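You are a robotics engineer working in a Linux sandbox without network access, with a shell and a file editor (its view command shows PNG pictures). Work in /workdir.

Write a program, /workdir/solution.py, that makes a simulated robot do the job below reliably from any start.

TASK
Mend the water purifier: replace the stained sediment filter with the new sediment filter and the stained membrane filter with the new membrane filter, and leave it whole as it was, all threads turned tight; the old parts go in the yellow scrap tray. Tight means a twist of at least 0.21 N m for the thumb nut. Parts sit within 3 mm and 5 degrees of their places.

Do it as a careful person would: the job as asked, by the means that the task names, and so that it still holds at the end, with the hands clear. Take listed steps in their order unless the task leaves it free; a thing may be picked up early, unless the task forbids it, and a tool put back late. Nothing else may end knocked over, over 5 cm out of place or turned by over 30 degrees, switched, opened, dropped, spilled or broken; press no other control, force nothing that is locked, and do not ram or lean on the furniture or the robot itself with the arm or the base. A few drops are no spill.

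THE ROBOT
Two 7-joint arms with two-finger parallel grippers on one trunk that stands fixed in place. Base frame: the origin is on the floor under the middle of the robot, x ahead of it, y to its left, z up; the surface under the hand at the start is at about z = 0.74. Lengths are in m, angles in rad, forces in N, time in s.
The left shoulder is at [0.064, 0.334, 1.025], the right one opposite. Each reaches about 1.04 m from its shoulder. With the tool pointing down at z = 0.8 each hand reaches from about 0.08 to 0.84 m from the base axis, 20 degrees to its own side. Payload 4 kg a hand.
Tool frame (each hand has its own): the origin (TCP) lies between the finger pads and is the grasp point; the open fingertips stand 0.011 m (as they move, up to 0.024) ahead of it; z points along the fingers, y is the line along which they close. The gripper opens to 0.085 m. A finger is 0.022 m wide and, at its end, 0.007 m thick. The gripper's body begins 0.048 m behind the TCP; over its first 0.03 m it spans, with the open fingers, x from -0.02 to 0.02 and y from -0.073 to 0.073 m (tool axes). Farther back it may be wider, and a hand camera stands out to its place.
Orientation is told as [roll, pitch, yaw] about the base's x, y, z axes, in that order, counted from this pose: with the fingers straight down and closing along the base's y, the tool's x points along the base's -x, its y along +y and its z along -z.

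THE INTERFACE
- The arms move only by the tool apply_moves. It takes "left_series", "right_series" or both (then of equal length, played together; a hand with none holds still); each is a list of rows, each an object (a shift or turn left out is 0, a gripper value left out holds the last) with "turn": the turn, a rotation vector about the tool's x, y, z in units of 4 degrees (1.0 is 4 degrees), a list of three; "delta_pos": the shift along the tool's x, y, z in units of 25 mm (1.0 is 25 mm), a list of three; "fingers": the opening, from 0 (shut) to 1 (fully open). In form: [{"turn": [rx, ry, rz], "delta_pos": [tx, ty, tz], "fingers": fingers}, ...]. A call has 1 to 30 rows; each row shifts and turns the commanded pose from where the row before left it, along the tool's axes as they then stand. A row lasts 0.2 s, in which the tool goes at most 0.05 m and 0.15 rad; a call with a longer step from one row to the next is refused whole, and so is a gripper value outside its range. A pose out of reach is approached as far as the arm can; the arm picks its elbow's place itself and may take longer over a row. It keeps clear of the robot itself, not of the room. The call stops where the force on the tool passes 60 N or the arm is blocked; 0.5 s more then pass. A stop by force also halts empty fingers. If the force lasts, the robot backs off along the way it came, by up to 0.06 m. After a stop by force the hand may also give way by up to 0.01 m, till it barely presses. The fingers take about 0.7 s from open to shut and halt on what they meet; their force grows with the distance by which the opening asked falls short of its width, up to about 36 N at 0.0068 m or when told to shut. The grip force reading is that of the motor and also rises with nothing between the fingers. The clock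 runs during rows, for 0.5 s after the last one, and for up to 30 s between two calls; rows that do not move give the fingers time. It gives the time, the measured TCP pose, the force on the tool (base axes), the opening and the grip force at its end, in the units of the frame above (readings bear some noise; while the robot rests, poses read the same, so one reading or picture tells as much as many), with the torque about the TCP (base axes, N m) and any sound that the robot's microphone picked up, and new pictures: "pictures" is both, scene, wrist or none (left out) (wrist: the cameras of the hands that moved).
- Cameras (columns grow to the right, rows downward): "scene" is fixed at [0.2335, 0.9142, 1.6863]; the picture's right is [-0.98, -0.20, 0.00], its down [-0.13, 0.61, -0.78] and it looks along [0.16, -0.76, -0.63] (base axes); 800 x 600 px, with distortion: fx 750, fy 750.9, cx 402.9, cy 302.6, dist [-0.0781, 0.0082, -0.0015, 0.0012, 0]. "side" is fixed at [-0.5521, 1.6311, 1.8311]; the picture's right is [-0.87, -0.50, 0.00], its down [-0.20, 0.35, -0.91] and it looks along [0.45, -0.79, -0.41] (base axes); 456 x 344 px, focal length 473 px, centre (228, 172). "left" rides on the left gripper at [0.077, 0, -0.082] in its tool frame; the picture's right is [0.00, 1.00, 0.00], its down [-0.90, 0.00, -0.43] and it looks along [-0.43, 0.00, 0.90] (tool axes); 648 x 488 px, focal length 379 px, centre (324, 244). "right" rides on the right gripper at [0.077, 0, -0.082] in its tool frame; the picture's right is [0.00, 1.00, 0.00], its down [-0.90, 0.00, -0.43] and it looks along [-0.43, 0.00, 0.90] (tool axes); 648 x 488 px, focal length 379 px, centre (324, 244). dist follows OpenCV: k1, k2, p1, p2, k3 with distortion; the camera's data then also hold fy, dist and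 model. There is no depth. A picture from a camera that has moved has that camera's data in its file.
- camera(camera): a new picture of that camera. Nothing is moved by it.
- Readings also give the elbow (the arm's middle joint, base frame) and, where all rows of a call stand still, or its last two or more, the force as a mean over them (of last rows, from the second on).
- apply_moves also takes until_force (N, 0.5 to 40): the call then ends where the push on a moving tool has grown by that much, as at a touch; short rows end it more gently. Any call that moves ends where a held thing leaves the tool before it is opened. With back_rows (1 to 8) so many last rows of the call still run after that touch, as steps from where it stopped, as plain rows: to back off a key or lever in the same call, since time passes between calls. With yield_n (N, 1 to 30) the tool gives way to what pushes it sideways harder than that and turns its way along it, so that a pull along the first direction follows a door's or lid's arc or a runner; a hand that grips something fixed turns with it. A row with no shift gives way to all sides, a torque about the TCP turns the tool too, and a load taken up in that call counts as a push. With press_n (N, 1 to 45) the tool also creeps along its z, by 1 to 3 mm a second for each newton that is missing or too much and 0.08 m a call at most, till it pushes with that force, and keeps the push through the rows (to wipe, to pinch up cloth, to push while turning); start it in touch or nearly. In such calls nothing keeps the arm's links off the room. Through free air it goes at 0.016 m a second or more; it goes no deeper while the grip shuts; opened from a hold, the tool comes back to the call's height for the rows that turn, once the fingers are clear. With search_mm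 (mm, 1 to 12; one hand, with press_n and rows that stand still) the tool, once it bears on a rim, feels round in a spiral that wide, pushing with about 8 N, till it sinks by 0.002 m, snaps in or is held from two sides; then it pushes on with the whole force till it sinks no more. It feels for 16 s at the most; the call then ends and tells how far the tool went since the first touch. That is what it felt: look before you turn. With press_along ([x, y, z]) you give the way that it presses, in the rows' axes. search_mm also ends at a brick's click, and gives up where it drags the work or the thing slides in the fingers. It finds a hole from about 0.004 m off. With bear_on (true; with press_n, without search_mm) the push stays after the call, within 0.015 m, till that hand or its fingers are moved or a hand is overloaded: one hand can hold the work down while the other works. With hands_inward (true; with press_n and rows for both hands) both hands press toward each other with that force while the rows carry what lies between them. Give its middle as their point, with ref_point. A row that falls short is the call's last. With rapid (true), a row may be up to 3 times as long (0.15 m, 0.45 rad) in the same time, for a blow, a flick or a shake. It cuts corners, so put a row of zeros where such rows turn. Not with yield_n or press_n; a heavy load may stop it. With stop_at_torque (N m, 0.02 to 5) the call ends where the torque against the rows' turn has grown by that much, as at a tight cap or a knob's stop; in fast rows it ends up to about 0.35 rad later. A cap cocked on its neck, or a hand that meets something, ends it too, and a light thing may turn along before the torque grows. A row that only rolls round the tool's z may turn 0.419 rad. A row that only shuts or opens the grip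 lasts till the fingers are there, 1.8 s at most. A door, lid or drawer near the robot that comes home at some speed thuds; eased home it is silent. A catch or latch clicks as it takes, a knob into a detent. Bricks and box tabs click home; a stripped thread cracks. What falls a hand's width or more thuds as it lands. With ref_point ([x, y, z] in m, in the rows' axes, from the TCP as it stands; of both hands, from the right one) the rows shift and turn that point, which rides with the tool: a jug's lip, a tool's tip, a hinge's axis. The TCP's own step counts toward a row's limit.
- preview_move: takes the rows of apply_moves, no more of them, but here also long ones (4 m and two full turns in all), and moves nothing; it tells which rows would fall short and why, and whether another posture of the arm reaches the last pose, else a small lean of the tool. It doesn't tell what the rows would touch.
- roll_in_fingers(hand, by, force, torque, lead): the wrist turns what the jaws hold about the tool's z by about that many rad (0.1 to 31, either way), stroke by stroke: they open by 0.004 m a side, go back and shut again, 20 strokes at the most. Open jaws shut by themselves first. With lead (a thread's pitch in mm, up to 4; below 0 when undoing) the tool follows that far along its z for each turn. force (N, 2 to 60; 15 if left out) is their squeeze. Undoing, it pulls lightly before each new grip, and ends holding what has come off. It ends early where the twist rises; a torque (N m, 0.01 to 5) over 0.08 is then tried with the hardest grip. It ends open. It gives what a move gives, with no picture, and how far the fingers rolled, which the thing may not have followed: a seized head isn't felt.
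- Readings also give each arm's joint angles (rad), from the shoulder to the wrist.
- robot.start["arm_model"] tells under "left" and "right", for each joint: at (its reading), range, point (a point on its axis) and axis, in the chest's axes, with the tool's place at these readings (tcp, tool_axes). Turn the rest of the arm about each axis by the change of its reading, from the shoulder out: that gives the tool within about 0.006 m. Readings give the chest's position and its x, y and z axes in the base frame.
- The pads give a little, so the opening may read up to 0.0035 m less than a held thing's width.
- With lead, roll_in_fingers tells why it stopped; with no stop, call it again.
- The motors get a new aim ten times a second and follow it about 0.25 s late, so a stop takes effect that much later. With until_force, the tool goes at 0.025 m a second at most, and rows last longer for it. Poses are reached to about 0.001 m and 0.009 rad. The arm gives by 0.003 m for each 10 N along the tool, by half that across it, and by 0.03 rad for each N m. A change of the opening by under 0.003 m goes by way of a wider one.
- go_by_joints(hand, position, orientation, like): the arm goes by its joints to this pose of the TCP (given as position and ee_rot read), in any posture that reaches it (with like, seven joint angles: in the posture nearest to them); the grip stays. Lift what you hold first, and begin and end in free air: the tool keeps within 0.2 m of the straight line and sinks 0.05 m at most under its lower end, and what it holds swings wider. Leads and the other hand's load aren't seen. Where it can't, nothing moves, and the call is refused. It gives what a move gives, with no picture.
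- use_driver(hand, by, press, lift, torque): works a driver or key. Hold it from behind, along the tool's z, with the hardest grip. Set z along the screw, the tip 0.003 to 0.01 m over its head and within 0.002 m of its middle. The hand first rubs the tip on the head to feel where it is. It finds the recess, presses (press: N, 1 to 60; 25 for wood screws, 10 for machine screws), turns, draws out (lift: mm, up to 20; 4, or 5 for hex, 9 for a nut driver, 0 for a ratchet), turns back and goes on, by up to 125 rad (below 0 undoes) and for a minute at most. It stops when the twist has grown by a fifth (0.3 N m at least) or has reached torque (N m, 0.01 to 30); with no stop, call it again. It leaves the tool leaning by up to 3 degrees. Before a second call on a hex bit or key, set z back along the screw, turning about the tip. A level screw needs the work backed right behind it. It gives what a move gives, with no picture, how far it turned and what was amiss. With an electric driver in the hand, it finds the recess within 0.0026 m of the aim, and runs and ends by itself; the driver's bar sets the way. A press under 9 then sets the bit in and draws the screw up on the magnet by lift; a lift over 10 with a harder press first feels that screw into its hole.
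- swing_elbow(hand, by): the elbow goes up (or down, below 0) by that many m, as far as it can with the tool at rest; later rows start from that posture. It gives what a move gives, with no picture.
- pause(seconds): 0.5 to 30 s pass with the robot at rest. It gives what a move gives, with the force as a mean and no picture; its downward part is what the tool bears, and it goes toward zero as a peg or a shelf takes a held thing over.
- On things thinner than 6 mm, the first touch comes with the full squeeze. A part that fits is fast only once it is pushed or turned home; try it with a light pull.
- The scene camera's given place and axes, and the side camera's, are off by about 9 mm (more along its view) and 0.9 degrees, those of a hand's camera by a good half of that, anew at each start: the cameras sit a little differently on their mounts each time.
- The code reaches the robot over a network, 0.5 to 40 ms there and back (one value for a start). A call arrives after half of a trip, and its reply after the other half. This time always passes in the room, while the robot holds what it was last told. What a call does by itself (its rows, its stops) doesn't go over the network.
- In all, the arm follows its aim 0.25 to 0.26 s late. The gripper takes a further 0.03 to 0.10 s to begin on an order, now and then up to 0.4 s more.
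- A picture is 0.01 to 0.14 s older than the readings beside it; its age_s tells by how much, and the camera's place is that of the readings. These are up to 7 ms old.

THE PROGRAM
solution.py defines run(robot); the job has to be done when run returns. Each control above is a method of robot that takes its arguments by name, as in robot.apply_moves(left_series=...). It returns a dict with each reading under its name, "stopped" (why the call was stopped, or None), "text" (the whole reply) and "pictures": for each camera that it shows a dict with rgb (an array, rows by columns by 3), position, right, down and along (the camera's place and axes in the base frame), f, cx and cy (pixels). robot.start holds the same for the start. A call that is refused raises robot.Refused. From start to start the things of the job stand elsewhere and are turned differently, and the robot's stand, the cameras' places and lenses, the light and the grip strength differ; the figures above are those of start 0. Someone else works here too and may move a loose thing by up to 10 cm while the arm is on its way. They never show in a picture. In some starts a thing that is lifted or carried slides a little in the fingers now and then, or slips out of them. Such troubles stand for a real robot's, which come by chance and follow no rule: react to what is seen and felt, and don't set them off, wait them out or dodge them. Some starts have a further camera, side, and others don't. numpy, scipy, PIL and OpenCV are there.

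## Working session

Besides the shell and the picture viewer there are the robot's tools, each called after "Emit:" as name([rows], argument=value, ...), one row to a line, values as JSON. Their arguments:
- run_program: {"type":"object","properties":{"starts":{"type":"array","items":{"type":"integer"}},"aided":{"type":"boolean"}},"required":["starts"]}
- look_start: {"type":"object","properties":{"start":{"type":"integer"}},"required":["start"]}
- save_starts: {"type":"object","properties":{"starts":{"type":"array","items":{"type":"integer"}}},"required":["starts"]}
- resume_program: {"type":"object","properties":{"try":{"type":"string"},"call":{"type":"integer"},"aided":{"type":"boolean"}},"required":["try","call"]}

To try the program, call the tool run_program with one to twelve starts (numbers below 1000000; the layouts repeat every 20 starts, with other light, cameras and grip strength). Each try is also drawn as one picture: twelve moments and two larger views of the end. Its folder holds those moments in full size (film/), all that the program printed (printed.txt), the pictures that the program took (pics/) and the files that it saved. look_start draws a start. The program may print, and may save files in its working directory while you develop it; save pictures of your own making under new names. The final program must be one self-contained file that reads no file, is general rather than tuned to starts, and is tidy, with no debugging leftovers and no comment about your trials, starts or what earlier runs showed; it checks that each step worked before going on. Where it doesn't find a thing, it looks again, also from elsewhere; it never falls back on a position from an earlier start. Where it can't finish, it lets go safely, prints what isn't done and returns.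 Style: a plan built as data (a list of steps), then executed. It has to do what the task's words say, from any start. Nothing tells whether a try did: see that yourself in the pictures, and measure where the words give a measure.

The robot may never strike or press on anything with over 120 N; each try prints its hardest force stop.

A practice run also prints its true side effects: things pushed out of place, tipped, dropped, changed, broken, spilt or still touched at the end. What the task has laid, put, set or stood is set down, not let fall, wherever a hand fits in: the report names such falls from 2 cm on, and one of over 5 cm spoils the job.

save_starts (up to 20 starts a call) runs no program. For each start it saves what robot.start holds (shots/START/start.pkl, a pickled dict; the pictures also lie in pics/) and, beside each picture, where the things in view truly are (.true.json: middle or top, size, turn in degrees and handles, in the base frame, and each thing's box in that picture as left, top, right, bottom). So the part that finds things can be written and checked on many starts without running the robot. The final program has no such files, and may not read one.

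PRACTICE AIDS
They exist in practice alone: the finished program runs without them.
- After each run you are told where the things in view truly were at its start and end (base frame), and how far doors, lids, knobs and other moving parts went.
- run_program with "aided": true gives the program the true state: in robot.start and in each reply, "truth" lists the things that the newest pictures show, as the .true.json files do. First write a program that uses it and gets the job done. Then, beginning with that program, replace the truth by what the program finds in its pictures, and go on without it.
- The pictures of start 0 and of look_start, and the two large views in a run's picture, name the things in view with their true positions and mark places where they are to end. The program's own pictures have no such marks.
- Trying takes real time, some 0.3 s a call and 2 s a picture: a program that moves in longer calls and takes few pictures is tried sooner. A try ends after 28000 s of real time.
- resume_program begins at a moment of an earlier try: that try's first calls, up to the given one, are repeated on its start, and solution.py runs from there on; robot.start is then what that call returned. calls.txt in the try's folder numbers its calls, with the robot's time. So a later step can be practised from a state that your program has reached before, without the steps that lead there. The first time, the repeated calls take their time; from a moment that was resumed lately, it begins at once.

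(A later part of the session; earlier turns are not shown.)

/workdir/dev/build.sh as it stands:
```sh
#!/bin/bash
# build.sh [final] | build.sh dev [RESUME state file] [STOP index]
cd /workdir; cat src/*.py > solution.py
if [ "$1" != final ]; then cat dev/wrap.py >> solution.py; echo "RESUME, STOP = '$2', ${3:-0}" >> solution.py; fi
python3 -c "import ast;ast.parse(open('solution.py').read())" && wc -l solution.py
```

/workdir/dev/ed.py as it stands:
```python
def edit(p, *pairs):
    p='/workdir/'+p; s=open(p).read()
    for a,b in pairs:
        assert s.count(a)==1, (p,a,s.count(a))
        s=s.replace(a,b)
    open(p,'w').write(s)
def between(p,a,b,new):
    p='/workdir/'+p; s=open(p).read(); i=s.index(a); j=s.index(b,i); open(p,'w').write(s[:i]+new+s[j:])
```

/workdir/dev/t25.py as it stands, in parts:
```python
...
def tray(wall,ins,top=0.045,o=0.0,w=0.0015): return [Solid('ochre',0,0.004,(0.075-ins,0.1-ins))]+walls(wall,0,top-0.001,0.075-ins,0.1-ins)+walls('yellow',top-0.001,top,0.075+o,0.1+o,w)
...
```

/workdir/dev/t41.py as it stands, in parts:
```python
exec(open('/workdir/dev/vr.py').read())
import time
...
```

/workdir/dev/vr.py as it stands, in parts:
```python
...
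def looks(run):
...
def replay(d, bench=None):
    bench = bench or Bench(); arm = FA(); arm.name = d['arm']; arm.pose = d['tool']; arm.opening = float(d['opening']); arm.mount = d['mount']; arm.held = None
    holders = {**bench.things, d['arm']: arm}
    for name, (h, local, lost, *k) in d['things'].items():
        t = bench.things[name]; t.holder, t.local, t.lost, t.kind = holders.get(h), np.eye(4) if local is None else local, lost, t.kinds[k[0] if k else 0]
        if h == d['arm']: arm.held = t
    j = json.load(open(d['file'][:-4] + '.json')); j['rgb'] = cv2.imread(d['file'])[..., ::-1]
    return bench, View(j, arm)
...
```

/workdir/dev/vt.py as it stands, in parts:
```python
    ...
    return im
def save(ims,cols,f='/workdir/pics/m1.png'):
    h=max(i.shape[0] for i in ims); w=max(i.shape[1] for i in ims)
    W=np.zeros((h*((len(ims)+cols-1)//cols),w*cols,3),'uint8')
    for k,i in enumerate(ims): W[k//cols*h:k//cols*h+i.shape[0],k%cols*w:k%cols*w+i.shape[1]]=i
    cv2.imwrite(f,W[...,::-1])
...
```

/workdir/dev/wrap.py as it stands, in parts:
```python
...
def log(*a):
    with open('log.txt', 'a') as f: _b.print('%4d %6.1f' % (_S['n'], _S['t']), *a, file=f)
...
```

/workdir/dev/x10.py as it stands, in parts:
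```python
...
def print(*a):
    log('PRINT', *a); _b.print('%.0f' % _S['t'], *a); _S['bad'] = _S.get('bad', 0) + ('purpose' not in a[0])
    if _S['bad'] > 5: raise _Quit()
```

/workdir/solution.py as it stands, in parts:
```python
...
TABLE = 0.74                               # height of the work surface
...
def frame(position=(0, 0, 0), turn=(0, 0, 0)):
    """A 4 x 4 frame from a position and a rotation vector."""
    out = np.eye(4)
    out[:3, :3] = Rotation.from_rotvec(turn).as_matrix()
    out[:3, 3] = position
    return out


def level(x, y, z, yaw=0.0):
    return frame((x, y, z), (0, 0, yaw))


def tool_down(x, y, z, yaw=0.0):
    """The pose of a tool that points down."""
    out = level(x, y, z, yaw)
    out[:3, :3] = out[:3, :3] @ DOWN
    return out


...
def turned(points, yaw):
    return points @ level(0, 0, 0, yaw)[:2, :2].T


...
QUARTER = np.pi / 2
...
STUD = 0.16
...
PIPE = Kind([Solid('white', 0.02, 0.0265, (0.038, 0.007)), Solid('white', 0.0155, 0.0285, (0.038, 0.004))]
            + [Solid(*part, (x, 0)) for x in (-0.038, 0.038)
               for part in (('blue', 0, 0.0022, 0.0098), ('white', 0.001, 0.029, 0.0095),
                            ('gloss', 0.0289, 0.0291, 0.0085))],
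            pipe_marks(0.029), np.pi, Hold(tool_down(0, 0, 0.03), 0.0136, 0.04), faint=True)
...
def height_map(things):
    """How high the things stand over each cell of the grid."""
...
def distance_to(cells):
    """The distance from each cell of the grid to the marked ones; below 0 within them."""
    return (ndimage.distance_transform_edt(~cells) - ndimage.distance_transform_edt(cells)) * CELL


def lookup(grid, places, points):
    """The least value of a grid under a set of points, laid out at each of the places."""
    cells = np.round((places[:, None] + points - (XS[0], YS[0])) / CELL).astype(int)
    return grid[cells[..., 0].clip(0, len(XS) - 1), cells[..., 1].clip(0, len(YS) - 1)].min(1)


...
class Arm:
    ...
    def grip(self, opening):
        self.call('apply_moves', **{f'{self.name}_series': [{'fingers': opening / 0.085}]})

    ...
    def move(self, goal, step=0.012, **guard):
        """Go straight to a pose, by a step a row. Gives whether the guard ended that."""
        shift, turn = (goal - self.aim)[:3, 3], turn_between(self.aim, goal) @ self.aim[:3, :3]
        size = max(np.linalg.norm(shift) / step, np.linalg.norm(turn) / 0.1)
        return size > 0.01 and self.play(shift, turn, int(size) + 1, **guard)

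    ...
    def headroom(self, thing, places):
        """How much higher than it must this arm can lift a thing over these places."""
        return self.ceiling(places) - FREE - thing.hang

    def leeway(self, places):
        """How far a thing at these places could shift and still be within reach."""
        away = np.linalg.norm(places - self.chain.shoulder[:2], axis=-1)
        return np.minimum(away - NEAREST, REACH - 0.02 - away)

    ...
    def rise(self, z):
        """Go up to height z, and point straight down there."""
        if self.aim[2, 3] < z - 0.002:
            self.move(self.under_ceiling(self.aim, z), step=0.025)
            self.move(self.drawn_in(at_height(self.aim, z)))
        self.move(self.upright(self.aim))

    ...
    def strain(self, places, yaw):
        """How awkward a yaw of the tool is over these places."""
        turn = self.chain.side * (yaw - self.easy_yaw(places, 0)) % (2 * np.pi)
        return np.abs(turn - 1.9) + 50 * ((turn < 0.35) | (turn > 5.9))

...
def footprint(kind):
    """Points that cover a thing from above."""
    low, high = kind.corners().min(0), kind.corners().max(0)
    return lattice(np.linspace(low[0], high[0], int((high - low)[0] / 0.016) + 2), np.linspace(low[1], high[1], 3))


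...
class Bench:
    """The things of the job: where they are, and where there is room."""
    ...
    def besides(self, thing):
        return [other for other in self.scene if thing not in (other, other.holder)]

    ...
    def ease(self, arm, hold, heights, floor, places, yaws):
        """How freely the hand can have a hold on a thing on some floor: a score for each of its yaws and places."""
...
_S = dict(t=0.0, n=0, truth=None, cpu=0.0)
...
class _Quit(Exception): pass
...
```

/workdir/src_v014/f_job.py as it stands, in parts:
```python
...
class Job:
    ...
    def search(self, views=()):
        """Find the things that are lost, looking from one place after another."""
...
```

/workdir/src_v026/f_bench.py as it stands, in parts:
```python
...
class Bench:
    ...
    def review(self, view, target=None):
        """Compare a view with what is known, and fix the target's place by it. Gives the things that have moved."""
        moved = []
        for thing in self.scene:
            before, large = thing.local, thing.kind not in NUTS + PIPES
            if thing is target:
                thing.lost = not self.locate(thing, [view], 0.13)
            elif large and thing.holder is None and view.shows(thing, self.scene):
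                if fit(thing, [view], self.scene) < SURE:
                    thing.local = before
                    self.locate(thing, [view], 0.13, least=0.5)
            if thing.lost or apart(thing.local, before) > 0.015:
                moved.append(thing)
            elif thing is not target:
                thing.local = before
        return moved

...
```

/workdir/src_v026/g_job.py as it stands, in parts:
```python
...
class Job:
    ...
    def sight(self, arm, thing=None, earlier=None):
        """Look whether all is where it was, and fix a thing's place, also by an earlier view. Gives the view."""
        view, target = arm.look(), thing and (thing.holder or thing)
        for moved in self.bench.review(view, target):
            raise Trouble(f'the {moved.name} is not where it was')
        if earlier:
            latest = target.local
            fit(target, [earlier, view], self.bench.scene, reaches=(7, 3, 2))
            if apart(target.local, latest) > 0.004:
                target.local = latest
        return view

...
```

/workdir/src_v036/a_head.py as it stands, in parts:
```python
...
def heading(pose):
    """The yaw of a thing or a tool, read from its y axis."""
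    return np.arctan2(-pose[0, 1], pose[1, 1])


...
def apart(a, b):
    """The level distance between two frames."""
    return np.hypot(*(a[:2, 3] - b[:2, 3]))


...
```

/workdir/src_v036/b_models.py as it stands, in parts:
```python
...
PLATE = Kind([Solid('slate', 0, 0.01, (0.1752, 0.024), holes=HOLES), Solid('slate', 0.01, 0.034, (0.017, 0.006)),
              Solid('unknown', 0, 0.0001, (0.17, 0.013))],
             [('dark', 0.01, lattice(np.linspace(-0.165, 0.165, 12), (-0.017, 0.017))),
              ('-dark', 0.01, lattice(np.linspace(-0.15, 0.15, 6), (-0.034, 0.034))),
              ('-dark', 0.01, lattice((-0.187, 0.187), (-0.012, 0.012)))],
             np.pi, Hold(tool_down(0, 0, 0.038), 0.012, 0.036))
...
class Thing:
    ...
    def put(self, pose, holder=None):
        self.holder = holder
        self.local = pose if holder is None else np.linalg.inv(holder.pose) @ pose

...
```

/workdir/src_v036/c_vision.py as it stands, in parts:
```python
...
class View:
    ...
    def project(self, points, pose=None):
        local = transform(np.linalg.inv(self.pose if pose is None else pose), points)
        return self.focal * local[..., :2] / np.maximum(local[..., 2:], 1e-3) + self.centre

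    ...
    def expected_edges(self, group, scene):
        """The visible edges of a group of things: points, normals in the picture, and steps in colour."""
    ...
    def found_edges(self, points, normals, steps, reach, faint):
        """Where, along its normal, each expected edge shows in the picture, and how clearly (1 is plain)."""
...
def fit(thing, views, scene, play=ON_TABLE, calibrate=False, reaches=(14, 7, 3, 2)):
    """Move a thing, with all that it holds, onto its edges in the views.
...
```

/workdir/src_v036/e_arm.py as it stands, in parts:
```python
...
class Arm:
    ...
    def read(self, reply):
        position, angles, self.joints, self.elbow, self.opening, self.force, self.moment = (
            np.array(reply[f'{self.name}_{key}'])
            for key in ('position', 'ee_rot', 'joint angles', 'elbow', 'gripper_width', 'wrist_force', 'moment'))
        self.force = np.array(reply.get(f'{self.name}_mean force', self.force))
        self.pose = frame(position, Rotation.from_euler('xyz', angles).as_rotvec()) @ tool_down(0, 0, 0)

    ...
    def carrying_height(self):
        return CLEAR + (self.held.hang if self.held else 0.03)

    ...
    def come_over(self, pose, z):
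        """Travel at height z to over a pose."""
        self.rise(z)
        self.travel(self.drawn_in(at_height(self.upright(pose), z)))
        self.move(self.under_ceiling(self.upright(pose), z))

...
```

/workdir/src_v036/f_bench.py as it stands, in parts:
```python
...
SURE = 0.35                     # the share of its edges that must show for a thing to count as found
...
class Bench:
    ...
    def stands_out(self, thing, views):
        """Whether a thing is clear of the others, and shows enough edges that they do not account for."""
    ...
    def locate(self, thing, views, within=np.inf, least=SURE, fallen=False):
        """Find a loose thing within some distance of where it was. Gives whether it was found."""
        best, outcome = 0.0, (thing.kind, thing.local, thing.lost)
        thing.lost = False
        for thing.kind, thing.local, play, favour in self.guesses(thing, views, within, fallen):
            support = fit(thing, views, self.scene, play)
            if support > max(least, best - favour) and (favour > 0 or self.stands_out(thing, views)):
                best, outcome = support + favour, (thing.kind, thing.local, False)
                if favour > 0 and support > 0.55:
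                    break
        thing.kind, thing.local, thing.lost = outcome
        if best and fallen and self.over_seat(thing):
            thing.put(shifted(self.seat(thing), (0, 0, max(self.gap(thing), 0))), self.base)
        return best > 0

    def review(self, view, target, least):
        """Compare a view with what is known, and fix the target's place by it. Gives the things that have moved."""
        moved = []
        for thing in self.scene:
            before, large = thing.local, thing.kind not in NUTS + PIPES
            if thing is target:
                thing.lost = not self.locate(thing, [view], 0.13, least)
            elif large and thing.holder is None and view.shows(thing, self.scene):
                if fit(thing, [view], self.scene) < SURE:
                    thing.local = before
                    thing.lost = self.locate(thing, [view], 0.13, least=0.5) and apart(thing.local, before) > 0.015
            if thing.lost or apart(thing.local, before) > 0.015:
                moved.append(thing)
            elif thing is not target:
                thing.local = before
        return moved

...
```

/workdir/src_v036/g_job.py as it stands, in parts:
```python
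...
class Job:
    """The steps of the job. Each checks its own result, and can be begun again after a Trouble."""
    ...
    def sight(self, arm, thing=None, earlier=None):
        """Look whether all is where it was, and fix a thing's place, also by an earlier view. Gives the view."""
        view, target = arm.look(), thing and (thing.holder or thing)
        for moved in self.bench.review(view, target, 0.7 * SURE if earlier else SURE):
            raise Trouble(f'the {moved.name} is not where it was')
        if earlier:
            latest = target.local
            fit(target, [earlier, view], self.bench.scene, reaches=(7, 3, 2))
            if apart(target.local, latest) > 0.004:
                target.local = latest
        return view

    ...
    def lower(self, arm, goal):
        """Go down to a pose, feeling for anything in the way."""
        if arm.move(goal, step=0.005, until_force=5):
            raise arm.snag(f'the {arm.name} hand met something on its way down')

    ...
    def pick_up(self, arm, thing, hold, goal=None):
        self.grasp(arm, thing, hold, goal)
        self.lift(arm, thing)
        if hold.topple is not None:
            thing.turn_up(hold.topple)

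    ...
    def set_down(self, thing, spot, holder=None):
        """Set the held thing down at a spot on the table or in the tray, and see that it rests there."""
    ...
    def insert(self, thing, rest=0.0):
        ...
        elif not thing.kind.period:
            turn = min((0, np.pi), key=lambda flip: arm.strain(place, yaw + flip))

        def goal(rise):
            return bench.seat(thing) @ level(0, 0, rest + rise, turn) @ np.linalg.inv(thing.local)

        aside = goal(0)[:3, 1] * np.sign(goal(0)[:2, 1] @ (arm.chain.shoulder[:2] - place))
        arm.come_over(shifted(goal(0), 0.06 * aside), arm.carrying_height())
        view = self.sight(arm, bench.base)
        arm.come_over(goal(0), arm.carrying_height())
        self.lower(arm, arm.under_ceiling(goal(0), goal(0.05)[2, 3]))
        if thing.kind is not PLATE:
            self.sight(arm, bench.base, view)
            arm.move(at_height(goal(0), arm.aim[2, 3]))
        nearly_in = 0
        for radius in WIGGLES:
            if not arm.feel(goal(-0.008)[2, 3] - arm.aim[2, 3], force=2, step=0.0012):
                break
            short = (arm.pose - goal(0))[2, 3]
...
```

```bash
cd /workdir; sed -n '/^def draw/,/^def calibrated/p' dev/vt.py; cat > dev/t42.py <<'E'
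exec(open('/workdir/dev/vr.py').read())
ims=[]
for a in sys.argv[1:]:
    run,n,*name=a.split(':'); d=looks(run)[int(n)]; B,v=replay(d); t=B.things[name[0]] if name else B.base
    print(fit(t,[v],B.scene), np.degrees(heading(t.pose)))
    P,N,S=v.expected_edges([t]+[o for o in B.scene if o.holder is t],B.scene); px,c=v.found_edges(P,N,S,2,t.kind.faint); e=v.project(P)
    im=cv2.resize(cv2.imread(d['file']),None,fx=1.5,fy=1.5)
    for p,q,k in zip(e,px,c):
        ok=min(k,1)*(np.linalg.norm(p-q)<1.5); cv2.circle(im,tuple(np.round((p+.5)*1.5-.5).astype(int)),1,(0,int(255*ok),int(255*(1-ok))),-1)
    ims.append(im)
cv2.imwrite('/workdir/pics/m1.png',np.hstack(ims))
E
python3 dev/t42.py 036_start121:75 036_start138:403
```

```text
def draw(v, group, scene, sc=2, reach=3):
    im=(255*(v.image/1.15).clip(0,1)**0.8).astype('uint8'); im=cv2.resize(im,None,fx=sc,fy=sc,interpolation=cv2.INTER_CUBIC)
    p,n,st=v.expected_edges(group,scene)
    if len(p):
        px=v.project(p); f,c=v.found_edges(p,n,st,reach,group[0].kind.faint)
        for a,b,cc in zip(px,f,c):
            ok=cc>0.5 and np.linalg.norm(a-b)<1.5
            cv2.circle(im,tuple(np.round((a+.5)*sc-.5).astype(int)),1,(0,255,0) if ok else (255,0,0),-1)
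    return im
def save(ims,cols,f='/workdir/pics/m1.png'):
    h=max(i.shape[0] for i in ims); w=max(i.shape[1] for i in ims)
    W=np.zeros((h*((len(ims)+cols-1)//cols),w*cols,3),'uint8')
    for k,i in enumerate(ims): W[k//cols*h:k//cols*h+i.shape[0],k%cols*w:k%cols*w+i.shape[1]]=i
    cv2.imwrite(f,W[...,::-1])
def calibrated(s):
0.33354135306032523 -155.9679504679705
0.7595604321380885 -79.08053306020511
```

View /workdir/pics/m1.png

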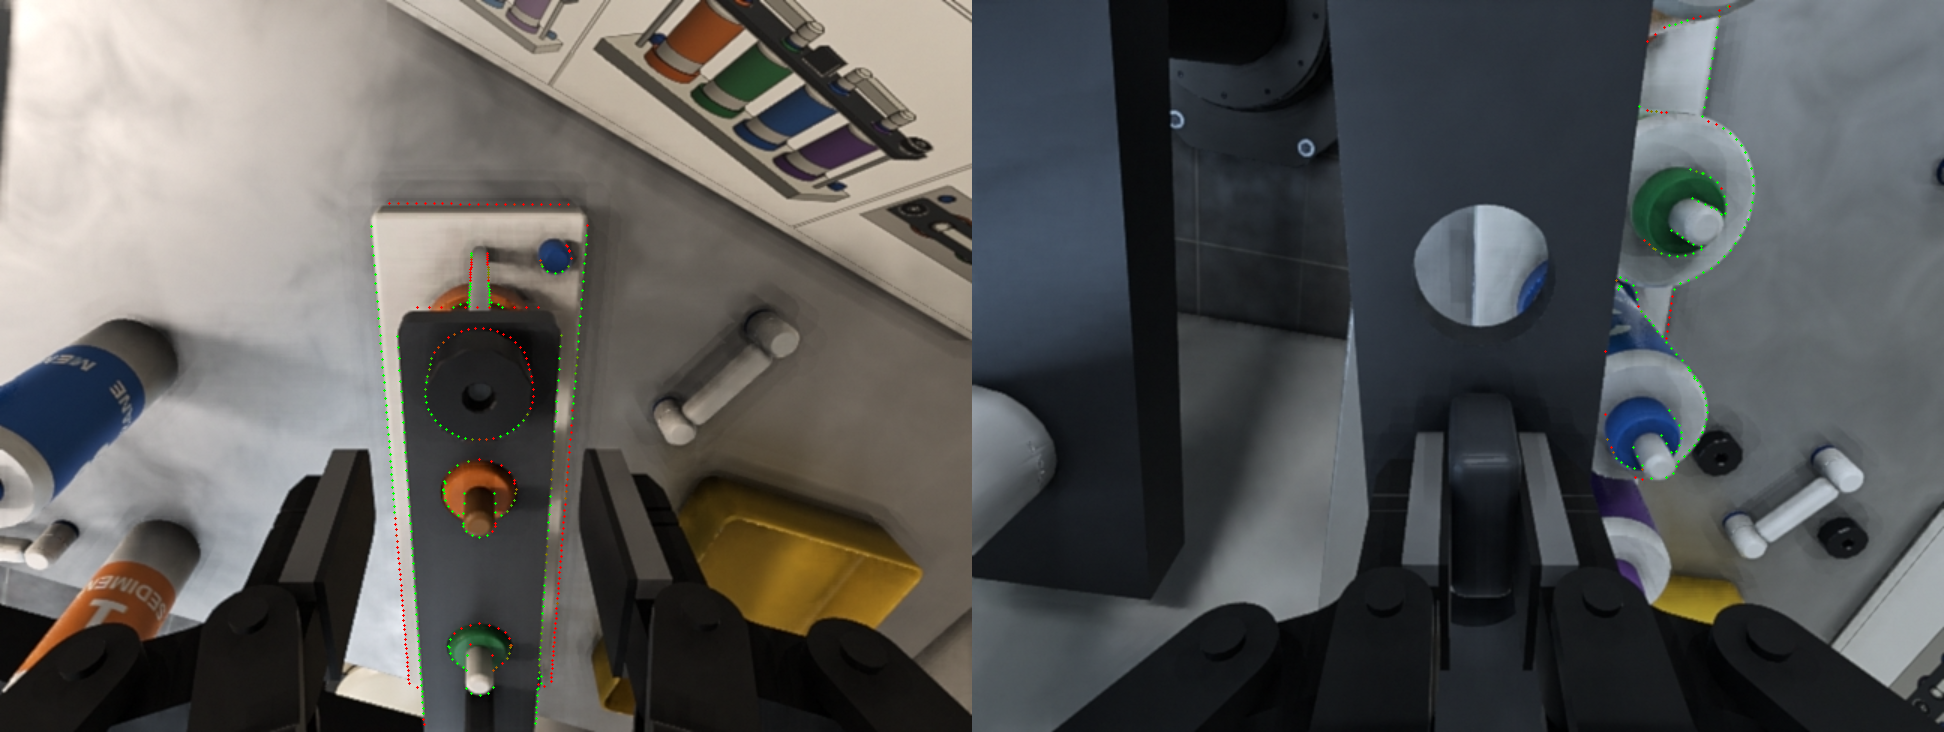

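```bash
cd /workdir; cat > dev/t43.py <<'E'
import re,glob,numpy as np
low=[]
for r in sorted(glob.glob('/workdir/runs/03[26]_*')):
    L=open(r+'/log.txt').read().split('\n'); step=0; Y={}; M=[]; w=0; ty=None; first=True
    for i,l in enumerate(L):
        if 'STEP' in l: step=int(l.split('STEP')[1].split()[0])
        if 'LOOK' in l: held='plate' in l; seen=set()
        m=re.search(r'fit (.*) sup (\S+) moved \[(.*?)\] at \[.*?\] (\S+)',l)
        if m:
            s=float(m[2]); mv=np.hypot(*map(float,m[3].split()[:2]))
            if m[1] not in seen and step>0: low.append((m[1].split()[-1],s,mv,r[-3:],l.split()[0]))
            seen.add(m[1])
            if m[1]=='purifier' and s>.3: Y.setdefault('survey' if step==0 else 'plate' if step==12 and held else 'mid' if 7<step<=12 else 'early' if step<8 else 'late',[]).append(float(m[4]))
        if step==12 and 'press_n' in l: w+=1
        if step==12 and 'until_force=8' in l: M.append(re.search(r'M \[(.*?)\]',l)[1])
    y0=Y['survey'][-1]
    print(r[-3:],*['%s %+.2f±%.2f'%(k,np.median(Y[k])-y0,np.std(Y[k])) for k in ('early','mid','late')],'plate',np.round(np.array(Y['plate'])-y0,1),'wig',w,M)
for k in set(x[0] for x in low):
    s=np.array([x[1] for x in low if x[0]==k]); print(k,len(s),np.histogram(s,[0,.1,.15,.2,.25,.3,.35,.4,.5,1.01])[0])
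print([(x[0],x[1],round(x[2]),x[3],x[4]) for x in low if .1<x[1]<.37])
E
python3 dev/t43.py
```

```text
101 early +0.00±0.04 mid +0.10±0.11 late -0.10±0.07 plate [-0.3] wig 0 ['0.02, -0.01, 0.02']
102 early +0.00±0.06 mid +0.00±5.12 late -0.30±0.14 plate [0.4] wig 3 ['0.11, -0.05, -0.02']
104 early +0.00±0.00 mid +0.00±0.07 late +0.00±0.06 plate [0.3] wig 2 ['-0.06, -0.04, -0.01']
105 early +0.00±0.78 mid +0.00±6.50 late +0.00±0.10 plate [0.5] wig 3 ['-0.02, 0.0, -0.02']
107 early +0.00±0.05 mid +0.05±0.10 late -0.35±0.14 plate [-0.6] wig 4 ['0.09, -0.1, 0.16']
108 early +0.00±0.05 mid +0.00±0.04 late -0.10±46.34 plate [0.4] wig 0 ['0.0, -0.04, 0.0']
109 early +0.00±0.59 mid +0.00±0.25 late +0.10±0.07 plate [0.3] wig 1 ['0.12, 0.14, 0.03']
110 early +0.00±0.17 mid +0.10±9.96 late -0.70±0.24 plate [-0.2] wig 0 ['0.0, 0.01, 0.02']
111 early +0.00±0.06 mid +0.00±0.00 late +0.00±0.07 plate [-0.1] wig 1 ['0.01, 0.04, -0.01']
112 early +0.00±0.13 mid +0.00±0.05 late -0.10±0.08 plate [0.2] wig 2 ['0.06, -0.04, 0.02']
113 early +0.00±0.04 mid -0.10±0.25 late -0.30±0.08 plate [0.] wig 0 ['0.16, -0.03, 0.01']
117 early +0.00±0.07 mid +0.10±0.05 late +0.00±0.10 plate [0.3] wig 2 ['-0.12, 0.05, -0.09']
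120 early +0.00±0.10 mid +0.20±0.17 late +0.00±0.09 plate [0.] wig 0 ['0.05, -0.04, 0.0']
121 early +0.00±0.05 mid +0.00±5.39 late +0.40±0.17 plate [0.4] wig 1 ['0.06, -0.13, -0.16']
122 early +0.00±0.14 mid +0.00±0.20 late -0.20±0.31 plate [0.4] wig 2 ['-0.02, -0.01, -0.13']
123 early +0.00±0.17 mid +0.10±0.12 late +0.00±0.22 plate [0.] wig 0 ['0.08, -0.09, -0.01']
124 early +0.00±0.03 mid +0.00±0.05 late +0.00±0.16 plate [0.6] wig 1 ['0.13, -0.01, -0.03']
126 early +0.00±0.04 mid +0.00±0.04 late +0.10±0.11 plate [0.4] wig 3 ['-0.28, -0.13, -0.01']
134 early +0.00±0.06 mid +0.00±0.05 late +0.10±0.18 plate [0.1] wig 0 ['0.07, 0.14, -0.01']
135 early +0.00±0.07 mid +0.10±0.09 late +0.10±0.12 plate [0. 0.] wig 2 ['0.1, 0.0, 0.09']
136 early +0.00±0.00 mid +0.00±6.35 late +0.10±0.11 plate [0.4] wig 3 ['0.09, 0.08, 0.01']
137 early +0.00±0.58 mid +0.00±0.13 late +0.20±0.11 plate [0.8] wig 4 ['0.05, 0.03, -0.3']
138 early +0.00±0.05 mid +0.10±0.15 late +0.20±0.07 plate [0.7 0.2 0.7] wig 10 ['-0.24, -0.08, -0.05', '-0.02, 0.01, -0.02']
139 early +0.00±0.66 mid +0.10±0.08 late +0.00±0.14 plate [0.7] wig 5 ['0.27, -0.1, -0.28']
pipe 156 [  8   1   0   0   0   0   0   5 142]
pipe'' 5 [0 2 0 2 0 0 0 1 0]
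tray 329 [  1   1   1   2   2   1   1  17 303]
nut 146 [  1   0   0   0   0   0   0   0 145]
purifier 897 [  0   1   0   1   1   9   9  63 813]
filter 260 [  0   0   0   0   0   0   1   3 256]
plate 161 [  0   1   0   0   4   5   6   8 137]
pipe' 5 [0 1 1 0 3 0 0 0 0]
[('plate', 0.25, 2, '101', '451'), ("pipe'", 0.26, 4, '101', '776'), ("pipe'", 0.26, 3, '101', '785'), ("pipe''", 0.12, 2, '101', '785'), ('purifier', 0.3, 0, '102', '391'), ('purifier', 0.23, 0, '102', '771'), ('tray', 0.12, 2, '105', '67'), ('purifier', 0.35, 7, '105', '155'), ('tray', 0.29, 0, '107', '64'), ('tray', 0.19, 0, '110', '45'), ('plate', 0.31, 1, '110', '323'), ('plate', 0.11, 3, '110', '357'), ('plate', 0.27, 2, '110', '362'), ('tray', 0.2, 3, '112', '395'), ('plate', 0.32, 1, '117', '282'), ('plate', 0.36, 1, '117', '320'), ('purifier', 0.26, 0, '117', '773'), ('tray', 0.24, 1, '120', '360'), ("pipe'", 0.13, 4, '120', '732'), ('purifier', 0.33, 1, '121', '75'), ('purifier', 0.33, 0, '121', '90'), ('purifier', 0.32, 0, '121', '105'), ('purifier', 0.31, 0, '121', '120'), ('purifier', 0.31, 0, '121', '135'), ('purifier', 0.35, 0, '121', '150'), ('purifier', 0.32, 0, '121', '153'), ('purifier', 0.33, 1, '122', '723'), ('plate', 0.29, 1, '123', '312'), ('plate', 0.31, 1, '123', '316'), ('plate', 0.35, 0, '124', '342'), ('tray', 0.25, 11, '134', '41'), ('plate', 0.33, 1, '134', '342'), ('tray', 0.36, 1, '135', '162'), ('plate', 0.29, 1, '135', '392'), ('plate', 0.36, 0, '136', '307'), ('purifier', 0.12, 12, '137', '148'), ('tray', 0.33, 1, '138', '239'), ('plate', 0.3, 0, '138', '313'), ("pipe'", 0.16, 3, '138', '819'), ("pipe''", 0.22, 2, '138', '819'), ("pipe'", 0.26, 4, '138', '828'), ("pipe''", 0.24, 2, '138', '828'), ('purifier', 0.32, 7, '139', '156')]
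```

```bash
cd /workdir; for r in runs/03[26]_*; do grep -A1 "LOOK right held clamp" $r/log.txt | grep -B1 -m3 "fit purifier" | grep "fit purifier" | tail -1 | sed 's/  */ /g'; done | cut -c1-100; for r in runs/036_*; do echo -n "${r: -3} "; python3 - $r <<'E'
import re,sys,numpy as np
step=0; T={}; W={}; F=[]
for l in open(sys.argv[1]+'/log.txt'):
    if 'STEP' in l: step=int(l.split('STEP')[1].split()[0])
    m=re.search(r'F \[(.*?)\] M \[(.*?)\]',l)
    if m:
        f=np.array(m[1].split(','),float); F.append((round(np.linalg.norm(f)),step,l.split()[0]))
        if step in (16,17): T.setdefault(step,[]).append(float(m[2].split(',')[2]))
    if 'press_n' in l: W[step]=W.get(step,0)+1
print('twist',[max(T[k]) for k in T],'wig',W,'F',sorted(F)[-2:])
E
done
```

```text
 483 931.6 fit purifier sup 0.67 moved [ 0.5 -0.2 -0. ] at [517.5 -78.4 740. ] -156.3 
 466 909.5 fit purifier sup 0.73 moved [-0.1 -0.5 -0. ] at [419.5 -60.3 740. ] -85.2 
 390 797.1 fit purifier sup 0.59 moved [-0. 0.4 -0. ] at [ 520.5 -159.3 740. ] -104.8 
 426 846.5 fit purifier sup 0.70 moved [-0.5 0.4 0. ] at [490.2 -79. 740. ] -96.2 
 454 882.3 fit purifier sup 0.55 moved [-0.4 0. 0. ] at [ 478. -104.8 740. ] -131.3 
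 425 799.2 fit purifier sup 0.70 moved [0. 0.5 0. ] at [431.2 -0.2 740. ] -86.3 
 428 869.0 fit purifier sup 0.84 moved [-0.7 -0.6 -0. ] at [412.5 -69.3 740. ] -58.3 
 448 856.0 fit purifier sup 0.52 moved [0.1 0. 0. ] at [528.1 -58.5 740. ] -123.6 
 425 774.7 fit purifier sup 0.68 moved [-0.1 0.3 0. ] at [457.6 -89.3 740. ] -95.8 
 431 831.0 fit purifier sup 0.78 moved [-0.2 0.6 0. ] at [ 377.7 -204.5 740. ] -90.0 
 456 830.6 fit purifier sup 0.65 moved [ 0.1 -0.3 0. ] at [505.7 -91.1 740. ] -88.4 
 440 898.6 fit purifier sup 0.72 moved [ 0.3 -0.2 0. ] at [ 417.2 -139. 740. ] -84.3 
 428 796.0 fit purifier sup 0.57 moved [0.2 0.5 0. ] at [449.2 -55. 740. ] -128.2 
 533 988.1 fit purifier sup 0.62 moved [1.1 0.4 0. ] at [518. -78.4 740. ] -155.6 
 413 783.5 fit purifier sup 0.63 moved [-0.4 0.1 0. ] at [420. -60.6 740. ] -85.2 
 399 748.8 fit purifier sup 0.42 moved [ 0.3 -0.7 0. ] at [ 464.2 -129.3 740. ] -130.6 
 386 734.4 fit purifier sup 0.60 moved [ 0.3 0. -0. ] at [ 520.1 -160. 740. ] -104.5 
 449 842.8 fit purifier sup 0.84 moved [-0.4 0. -0. ] at [ 568.4 -176.2 740. ] -57.4 
 423 775.9 fit purifier sup 0.86 moved [-0.3 -0.1 0. ] at [442.8 -80.1 740. ] -46.8 
 424 758.7 fit purifier sup 0.55 moved [-0.3 0.2 0. ] at [ 511.8 -141.5 740. ] -98.6 
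 431 810.8 fit purifier sup 0.77 moved [-0.7 0.4 -0. ] at [434.6 -44. 740. ] -43.5 
 449 867.3 fit purifier sup 0.74 moved [0.2 0.2 0. ] at [ 417.6 -138.2 740. ] -83.8 
 444 811.1 fit purifier sup 0.54 moved [ 0.2 -0.4 -0. ] at [ 414.8 -113.9 740. ] -79.6 
 401 755.8 fit purifier sup 0.56 moved [ 0.3 0.4 -0. ] at [512.7 -39.9 740. ] -100.3 
120 twist [0.51, 0.58] wig {18: 1, 19: 1} F [(5, 16, '694'), (5, 17, '710')]
121 twist [0.63, 0.8] wig {12: 1, 18: 3, 19: 3} F [(5, 16, '809'), (5, 16, '811')]
122 twist [0.52, 0.65] wig {12: 2, 13: 1, 14: 1, 18: 3, 19: 2} F [(9, 13, '478'), (10, 13, '517')]
123 twist [0.55, 0.67] wig {13: 1, 14: 1, 18: 2, 19: 2} F [(7, 5, '232'), (7, 13, '461')]
124 twist [0.5, 0.71] wig {12: 1, 18: 1, 19: 2} F [(6, 13, '435'), (6, 13, '445')]
126 twist [0.55, 0.78] wig {12: 3, 19: 1} F [(5, 5, '199'), (6, 14, '615')]
134 twist [0.57, 0.91] wig {13: 1, 18: 2, 19: 1} F [(7, 16, '664'), (7, 16, '670')]
135 twist [0.63, 0.75] wig {9: 1, 12: 2, 13: 1, 14: 1, 18: 1, 19: 2} F [(6, 16, '689'), (7, 16, '664')]
136 twist [0.53, 0.8] wig {12: 3, 13: 1, 18: 1, 19: 1} F [(6, 15, '644'), (6, 16, '678')]
137 twist [0.51, 0.82] wig {12: 4, 13: 1, 18: 2, 19: 1} F [(6, 17, '723'), (7, 17, '732')]
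138 twist [0.55, 0.91] wig {9: 1, 11: 1, 12: 10, 13: 2, 14: 1, 18: 1, 19: 1} F [(7, 14, '686'), (7, 16, '731')]
139 twist [0.53, 0.7] wig {9: 1, 12: 5, 13: 2, 18: 5, 19: 1} F [(6, 16, '681'), (8, 14, '592')]
```

```bash
cd /workdir; python3 - <<'E'
exec(open('dev/ed.py').read())
edit('src/f_bench.py', ("""            if support > max(least, best - favour) and (favour > 0 or self.stands_out(thing, views)):
""", """            needed = 0.6 * least if favour > 0 and apart(thing.local, last) < 0.003 else least
            if support > max(needed, best - favour) and (favour > 0 or self.stands_out(thing, views)):
"""), ("""        best, outcome = 0.0, (thing.kind, thing.local, thing.lost)
""", """        best, last, outcome = 0.0, thing.local, (thing.kind, thing.local, thing.lost)
"""), ("def review(self, view, target, least):", "def review(self, view, target):"),
("thing.lost = not self.locate(thing, [view], 0.13, least)", "thing.lost = not self.locate(thing, [view], 0.13)"))
edit('src/g_job.py', ("self.bench.review(view, target, 0.7 * SURE if earlier else SURE)", "self.bench.review(view, target)"),
("""        view = self.sight(arm, bench.base)
        arm.come_over(goal(0), arm.carrying_height())
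""", """        known, view = bench.base.pose, self.sight(arm, bench.base)
        if thing.kind is PLATE and apart(bench.base.pose, known) < 0.002 and abs(heading(bench.base.pose) - yaw) < 0.025:
            bench.base.put(known)       # the plate hides so much that the earlier looks tell more
        arm.come_over(goal(0), arm.carrying_height())
"""))
E
awk 'length>120' src/*.py; cat dev/t23.py | head -30; ls dev; grep -n "def push" -A16 dev/x*.py | head -60
```

```text
        if thing.kind is PLATE and apart(bench.base.pose, known) < 0.002 and abs(heading(bench.base.pose) - yaw) < 0.025:
exec(open('/workdir/dev/vr.py').read())
import time
class R: pass
def load(run,k):
    st=pickle.load(open(f'/workdir/runs/{run}/state{k:02d}.pkl','rb')); B=Bench(); r=R(); r.start=pickle.load(open('/workdir/shots/0/start.pkl','rb')); r.start.update(st['start'])
    arms=[Arm(r,'right'),Arm(r,'left')]; holders={**B.things,**{a.name:a for a in arms}}
    for name,(h,local,lost,*kk) in st['things'].items():
        t=B.things[name]; t.holder,t.local,t.lost=holders.get(h),local,lost
    B.table=Table.__new__(Table); vars(B.table).update(st['table']); tb=B.table
    if 'top' not in vars(tb): tb.top = (XS[:, None] > XS[np.flatnonzero(tb.bare.any(1))[0] - 3]) & (YS > tb.wall)
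    return B,arms
if __name__=='__main__':
  for s in (21,22,24,25,27,28,30,31,32,33):
    B,arms=load(f'022_start{s}',8); out=[]
    out.append('margin %.3f'%min(max(a.headroom(t,B.seat(t)[:2,3]) for a in arms) for t in B.things.values() if t.name in B.seats and 'carbon' not in t.name and 'polish' not in t.name))
    t0=time.process_time()
    for name,k in (('new sediment filter',1),('first nut',2),('first pipe',1)):
        t=B.things[name]; keep=t.kind,t.holder,t.local
        for arm in arms:
          for phase in (0,1):
            t.kind=t.kinds[k]; t.holder=arm; arm.hold=t.kind.slant if phase else t.kind.hold; t.local=np.linalg.inv(arm.hold.tool)
            if phase: t.turn_up()
            try: sp=B.free_spot(t,[arm])
            except Trouble: out.append('none'); continue
            hold=replace(arm.hold,tool=np.linalg.inv(t.local)) if phase else t.kind.slant
            e=B.ease(arm,hold,height_map(B.besides(t)),TABLE,sp[None,:2,3],np.array([heading(sp)]))[0,0]
            out.append('%s%s%d %.0f'%(name.split()[-1][0],arm.name[0],phase,e*1000))
        t.kind,t.holder,t.local=keep
    print(s,*out,'cpu %.1f'%((time.process_time()-t0)/12),sep=' | ',flush=True)
base.py
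bench0.pkl
bench1.pkl
bench10.pkl
bench11.pkl
bench12.pkl
bench13.pkl
bench14.pkl
bench15.pkl
bench16.pkl
bench17.pkl
bench18.pkl
bench19.pkl
bench2.pkl
bench3.pkl
bench4.pkl
bench5.pkl
bench6.pkl
bench7.pkl
bench8.pkl
bench9.pkl
build.sh
e1.py
e10.py
e12.py
e13.py
e2.py
e3.py
e4.py
e5.py
e6.py
e7.py
e8.py
e9.py
ed.py
elb.py
feat1.pkl
feat14.pkl
final_candidate.py
kin.py
l.sh
last.sh
lay.py
mont.py
mount0.pkl
mount1.pkl
mount10.pkl
mount11.pkl
mount12.pkl
mount13.pkl
mount14.pkl
mount15.pkl
mount16.pkl
mount17.pkl
mount18.pkl
mount19.pkl
mount2.pkl
mount3.pkl
mount4.pkl
mount5.pkl
mount6.pkl
mount7.pkl
mount8.pkl
mount9.pkl
pipes.pkl
show.py
t1.py
t10.py
t11.py
t12.py
t13.py
t14.py
t15.py
t16.py
t17.py
t18.py
t19.py
t2.py
t20.py
t21.py
t22.py
t23.py
t24.py
t25.py
t26.py
t27.py
t28.py
t29.py
t3.py
t30.py
t31.py
t32.py
t33.py
t34.py
t35.py
t36.py
t37.py
t38.py
t39.py
t4.py
t40.py
t41.py
t42.py
t43.py
t5.py
t6.py
t7.py
t8.py
t9.py
vr.py
vt.py
wrap.py
x1.py
x10.py
x11.py
x11h.py
x2.py
x3.py
x4.py
x5.py
x6.py
x7.py
x8.py
x9.py
```

```bash
cd /workdir; python3 - <<'E'
exec(open('dev/ed.py').read())
edit('src/g_job.py', ("""        if thing.kind is PLATE and apart(bench.base.pose, known) < 0.002 and abs(heading(bench.base.pose) - yaw) < 0.025:
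""", """        if thing.kind is PLATE and apart(bench.base.pose, known) + STUD * abs(heading(bench.base.pose) - yaw) < 0.005:
"""))
E
cat > dev/x12.py <<'E'
_done = set()
def push(self, thing, target, gap):
    key = (thing.name, target)
    if key in _done: return
    B = self.bench; arm = self.arms[0]; fp = footprint(thing.kind); hw = fp[:, 1].max()
    H = height_map(B.besides(thing)); free = np.minimum(distance_to(~B.table.bare) + .015, distance_to(H > 0))
    if target == 'wall': ends = [level(x, B.table.wall + hw + gap, TABLE) for x in np.arange(.36, .72, .02)]
    elif target is B.base: ends = [B.base.pose @ level(0, 0, 0, a) @ level(x, .0544 + hw + gap, 0) for a in (0, np.pi) for x in np.linspace(-.1, .1, 9)]
    else: ends = [B.tray.pose @ level(0, 0, 0, k * QUARTER) @ level(x, (.1, .075)[k % 2] + hw + gap, 0) for k in range(4) for x in (-.02, 0, .02)]
    def merit(e):
        P = np.array([(e @ level(0, d, 0))[:2, 3] for d in (.04, .06, .08)])
        return min(.03, lookup(free, P, turned(fp, heading(e))).min(), arm.headroom(thing, P).min(), arm.leeway(P).min()) + .05 * lookup(distance_to(H > .06), P[2:] + (P[2] - P[0]), np.zeros((1, 2)))[0] - .001 * arm.strain(P[0], heading(e) - QUARTER)
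    end = max(ends, key=merit); log('PUSH', thing.name, 'merit %.3f' % merit(end), end[:2, 3] * 1000)
    if merit(end) < .004: _done.add(key); print('on purpose: no place'); return
    if arm.held is not thing: self.pick_up(arm, thing, thing.kind.hold)
    st = end @ level(0, .05, 0); hold = replace(arm.hold, tool=np.linalg.inv(thing.local)); ts = np.array(thing.kind.hold.turns)
    st = st @ level(0, 0, 0, ts[B.ease(arm, hold, H, TABLE, st[None, :2, 3], heading(st) + ts)[:, 0].argmax()])
    self.set_down(thing, st); _done.add(key)
    def tool(d): return end @ tool_down(0, hw + .011 + d - .003 * (thing.kind is PIPE), .027, -QUARTER)
    arm.come_over(tool(.06), 1.0); arm.grip(0.05 * (thing.kind in (PIPE, PLATE))); self.lower(arm, tool(.06)); arm.move(tool(0), step=.002, until_force=6); arm.move(arm.aim @ frame((.01, 0, 0))); arm.rise(1.0)
    print('on purpose: pushed', thing.name)
WHICH = {(0.518, -0.078): 'A', (0.52, -0.16): 'B', (0.479, -0.105): 'A', (0.444, -0.081): 'B', (0.42, -0.062): 'D', (0.491,-0.079): 'D', (0.413, -0.071): 'E', (0.506, -0.091): 'C', (0.513, -0.142): 'C', (0.463, -0.13): 'E', (0.57, -0.176): 'F', (0.528, -0.059): 'F'}
P, Q, N = 'first pipe', 'second pipe', 'second nut'
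PLANS = dict(A=[(push, P, 'purifier', .002), (Job.put_in, P), (push, Q, 'wall', .01), (Job.put_in, Q)],
    B=[(push, P, 'scrap tray', .002), (Job.put_in, P), (push, Q, 'purifier', .008), (Job.put_in, Q)],
    C=PLAN[1:7] + [(push, 'clamp plate', 'purifier', .003), (Job.put_in, 'clamp plate')],
    D=[(Job.lay_aside, Q), (Job.unscrew, N), (push, N, 'purifier', .002), (push, N, 'wall', .005), (push, N, 'scrap tray', .002), (Job.screw_on, N)],
    E=[(push, 'new sediment filter', 'purifier', .003), (Job.scrap, 'new sediment filter'), (push, 'new membrane filter', 'wall', .003), (Job.scrap, 'new membrane filter')],
    F=[(push, Q, 'wall', 0.0), (Job.put_in, Q), (push, P, 'purifier', .004), (Job.put_in, P)])
_runx = run
def run(robot):
    global PLAN
    c = [x for x in robot.start['truth'] if x['name'] == 'purifier base'][0]['centre'][:2]
    PLAN = [(Job.survey,)] + PLANS[WHICH[min(WHICH, key=lambda k: np.hypot(*np.subtract(k, c)))]] + [(Job.withdraw,)]
    _runx(robot)
MAXN = 450
def print(*a):
    log('PRINT', *a); _b.print('%.0f' % _S['t'], *a); _S['bad'] = _S.get('bad', 0) + ('purpose' not in a[0])
    if _S['bad'] > 8: raise _Quit()
_way = Bench.way_in
def _wayw(self, arm, thing, hold, goal):
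    c, turn, h = out = _way(self, arm, thing, hold, goal)
    if c is not hold: log('WAY', thing.name, 'lean', Rotation.from_matrix((np.linalg.inv(hold.tool) @ c.tool)[:3, :3]).as_rotvec() * 100, 'turn %.2f' % turn)
    return out
Bench.way_in = _wayw
E
dev/build.sh dev; cat dev/x12.py >> solution.py; awk 'length>120' src/*.py
```

```text
1694 solution.py
```

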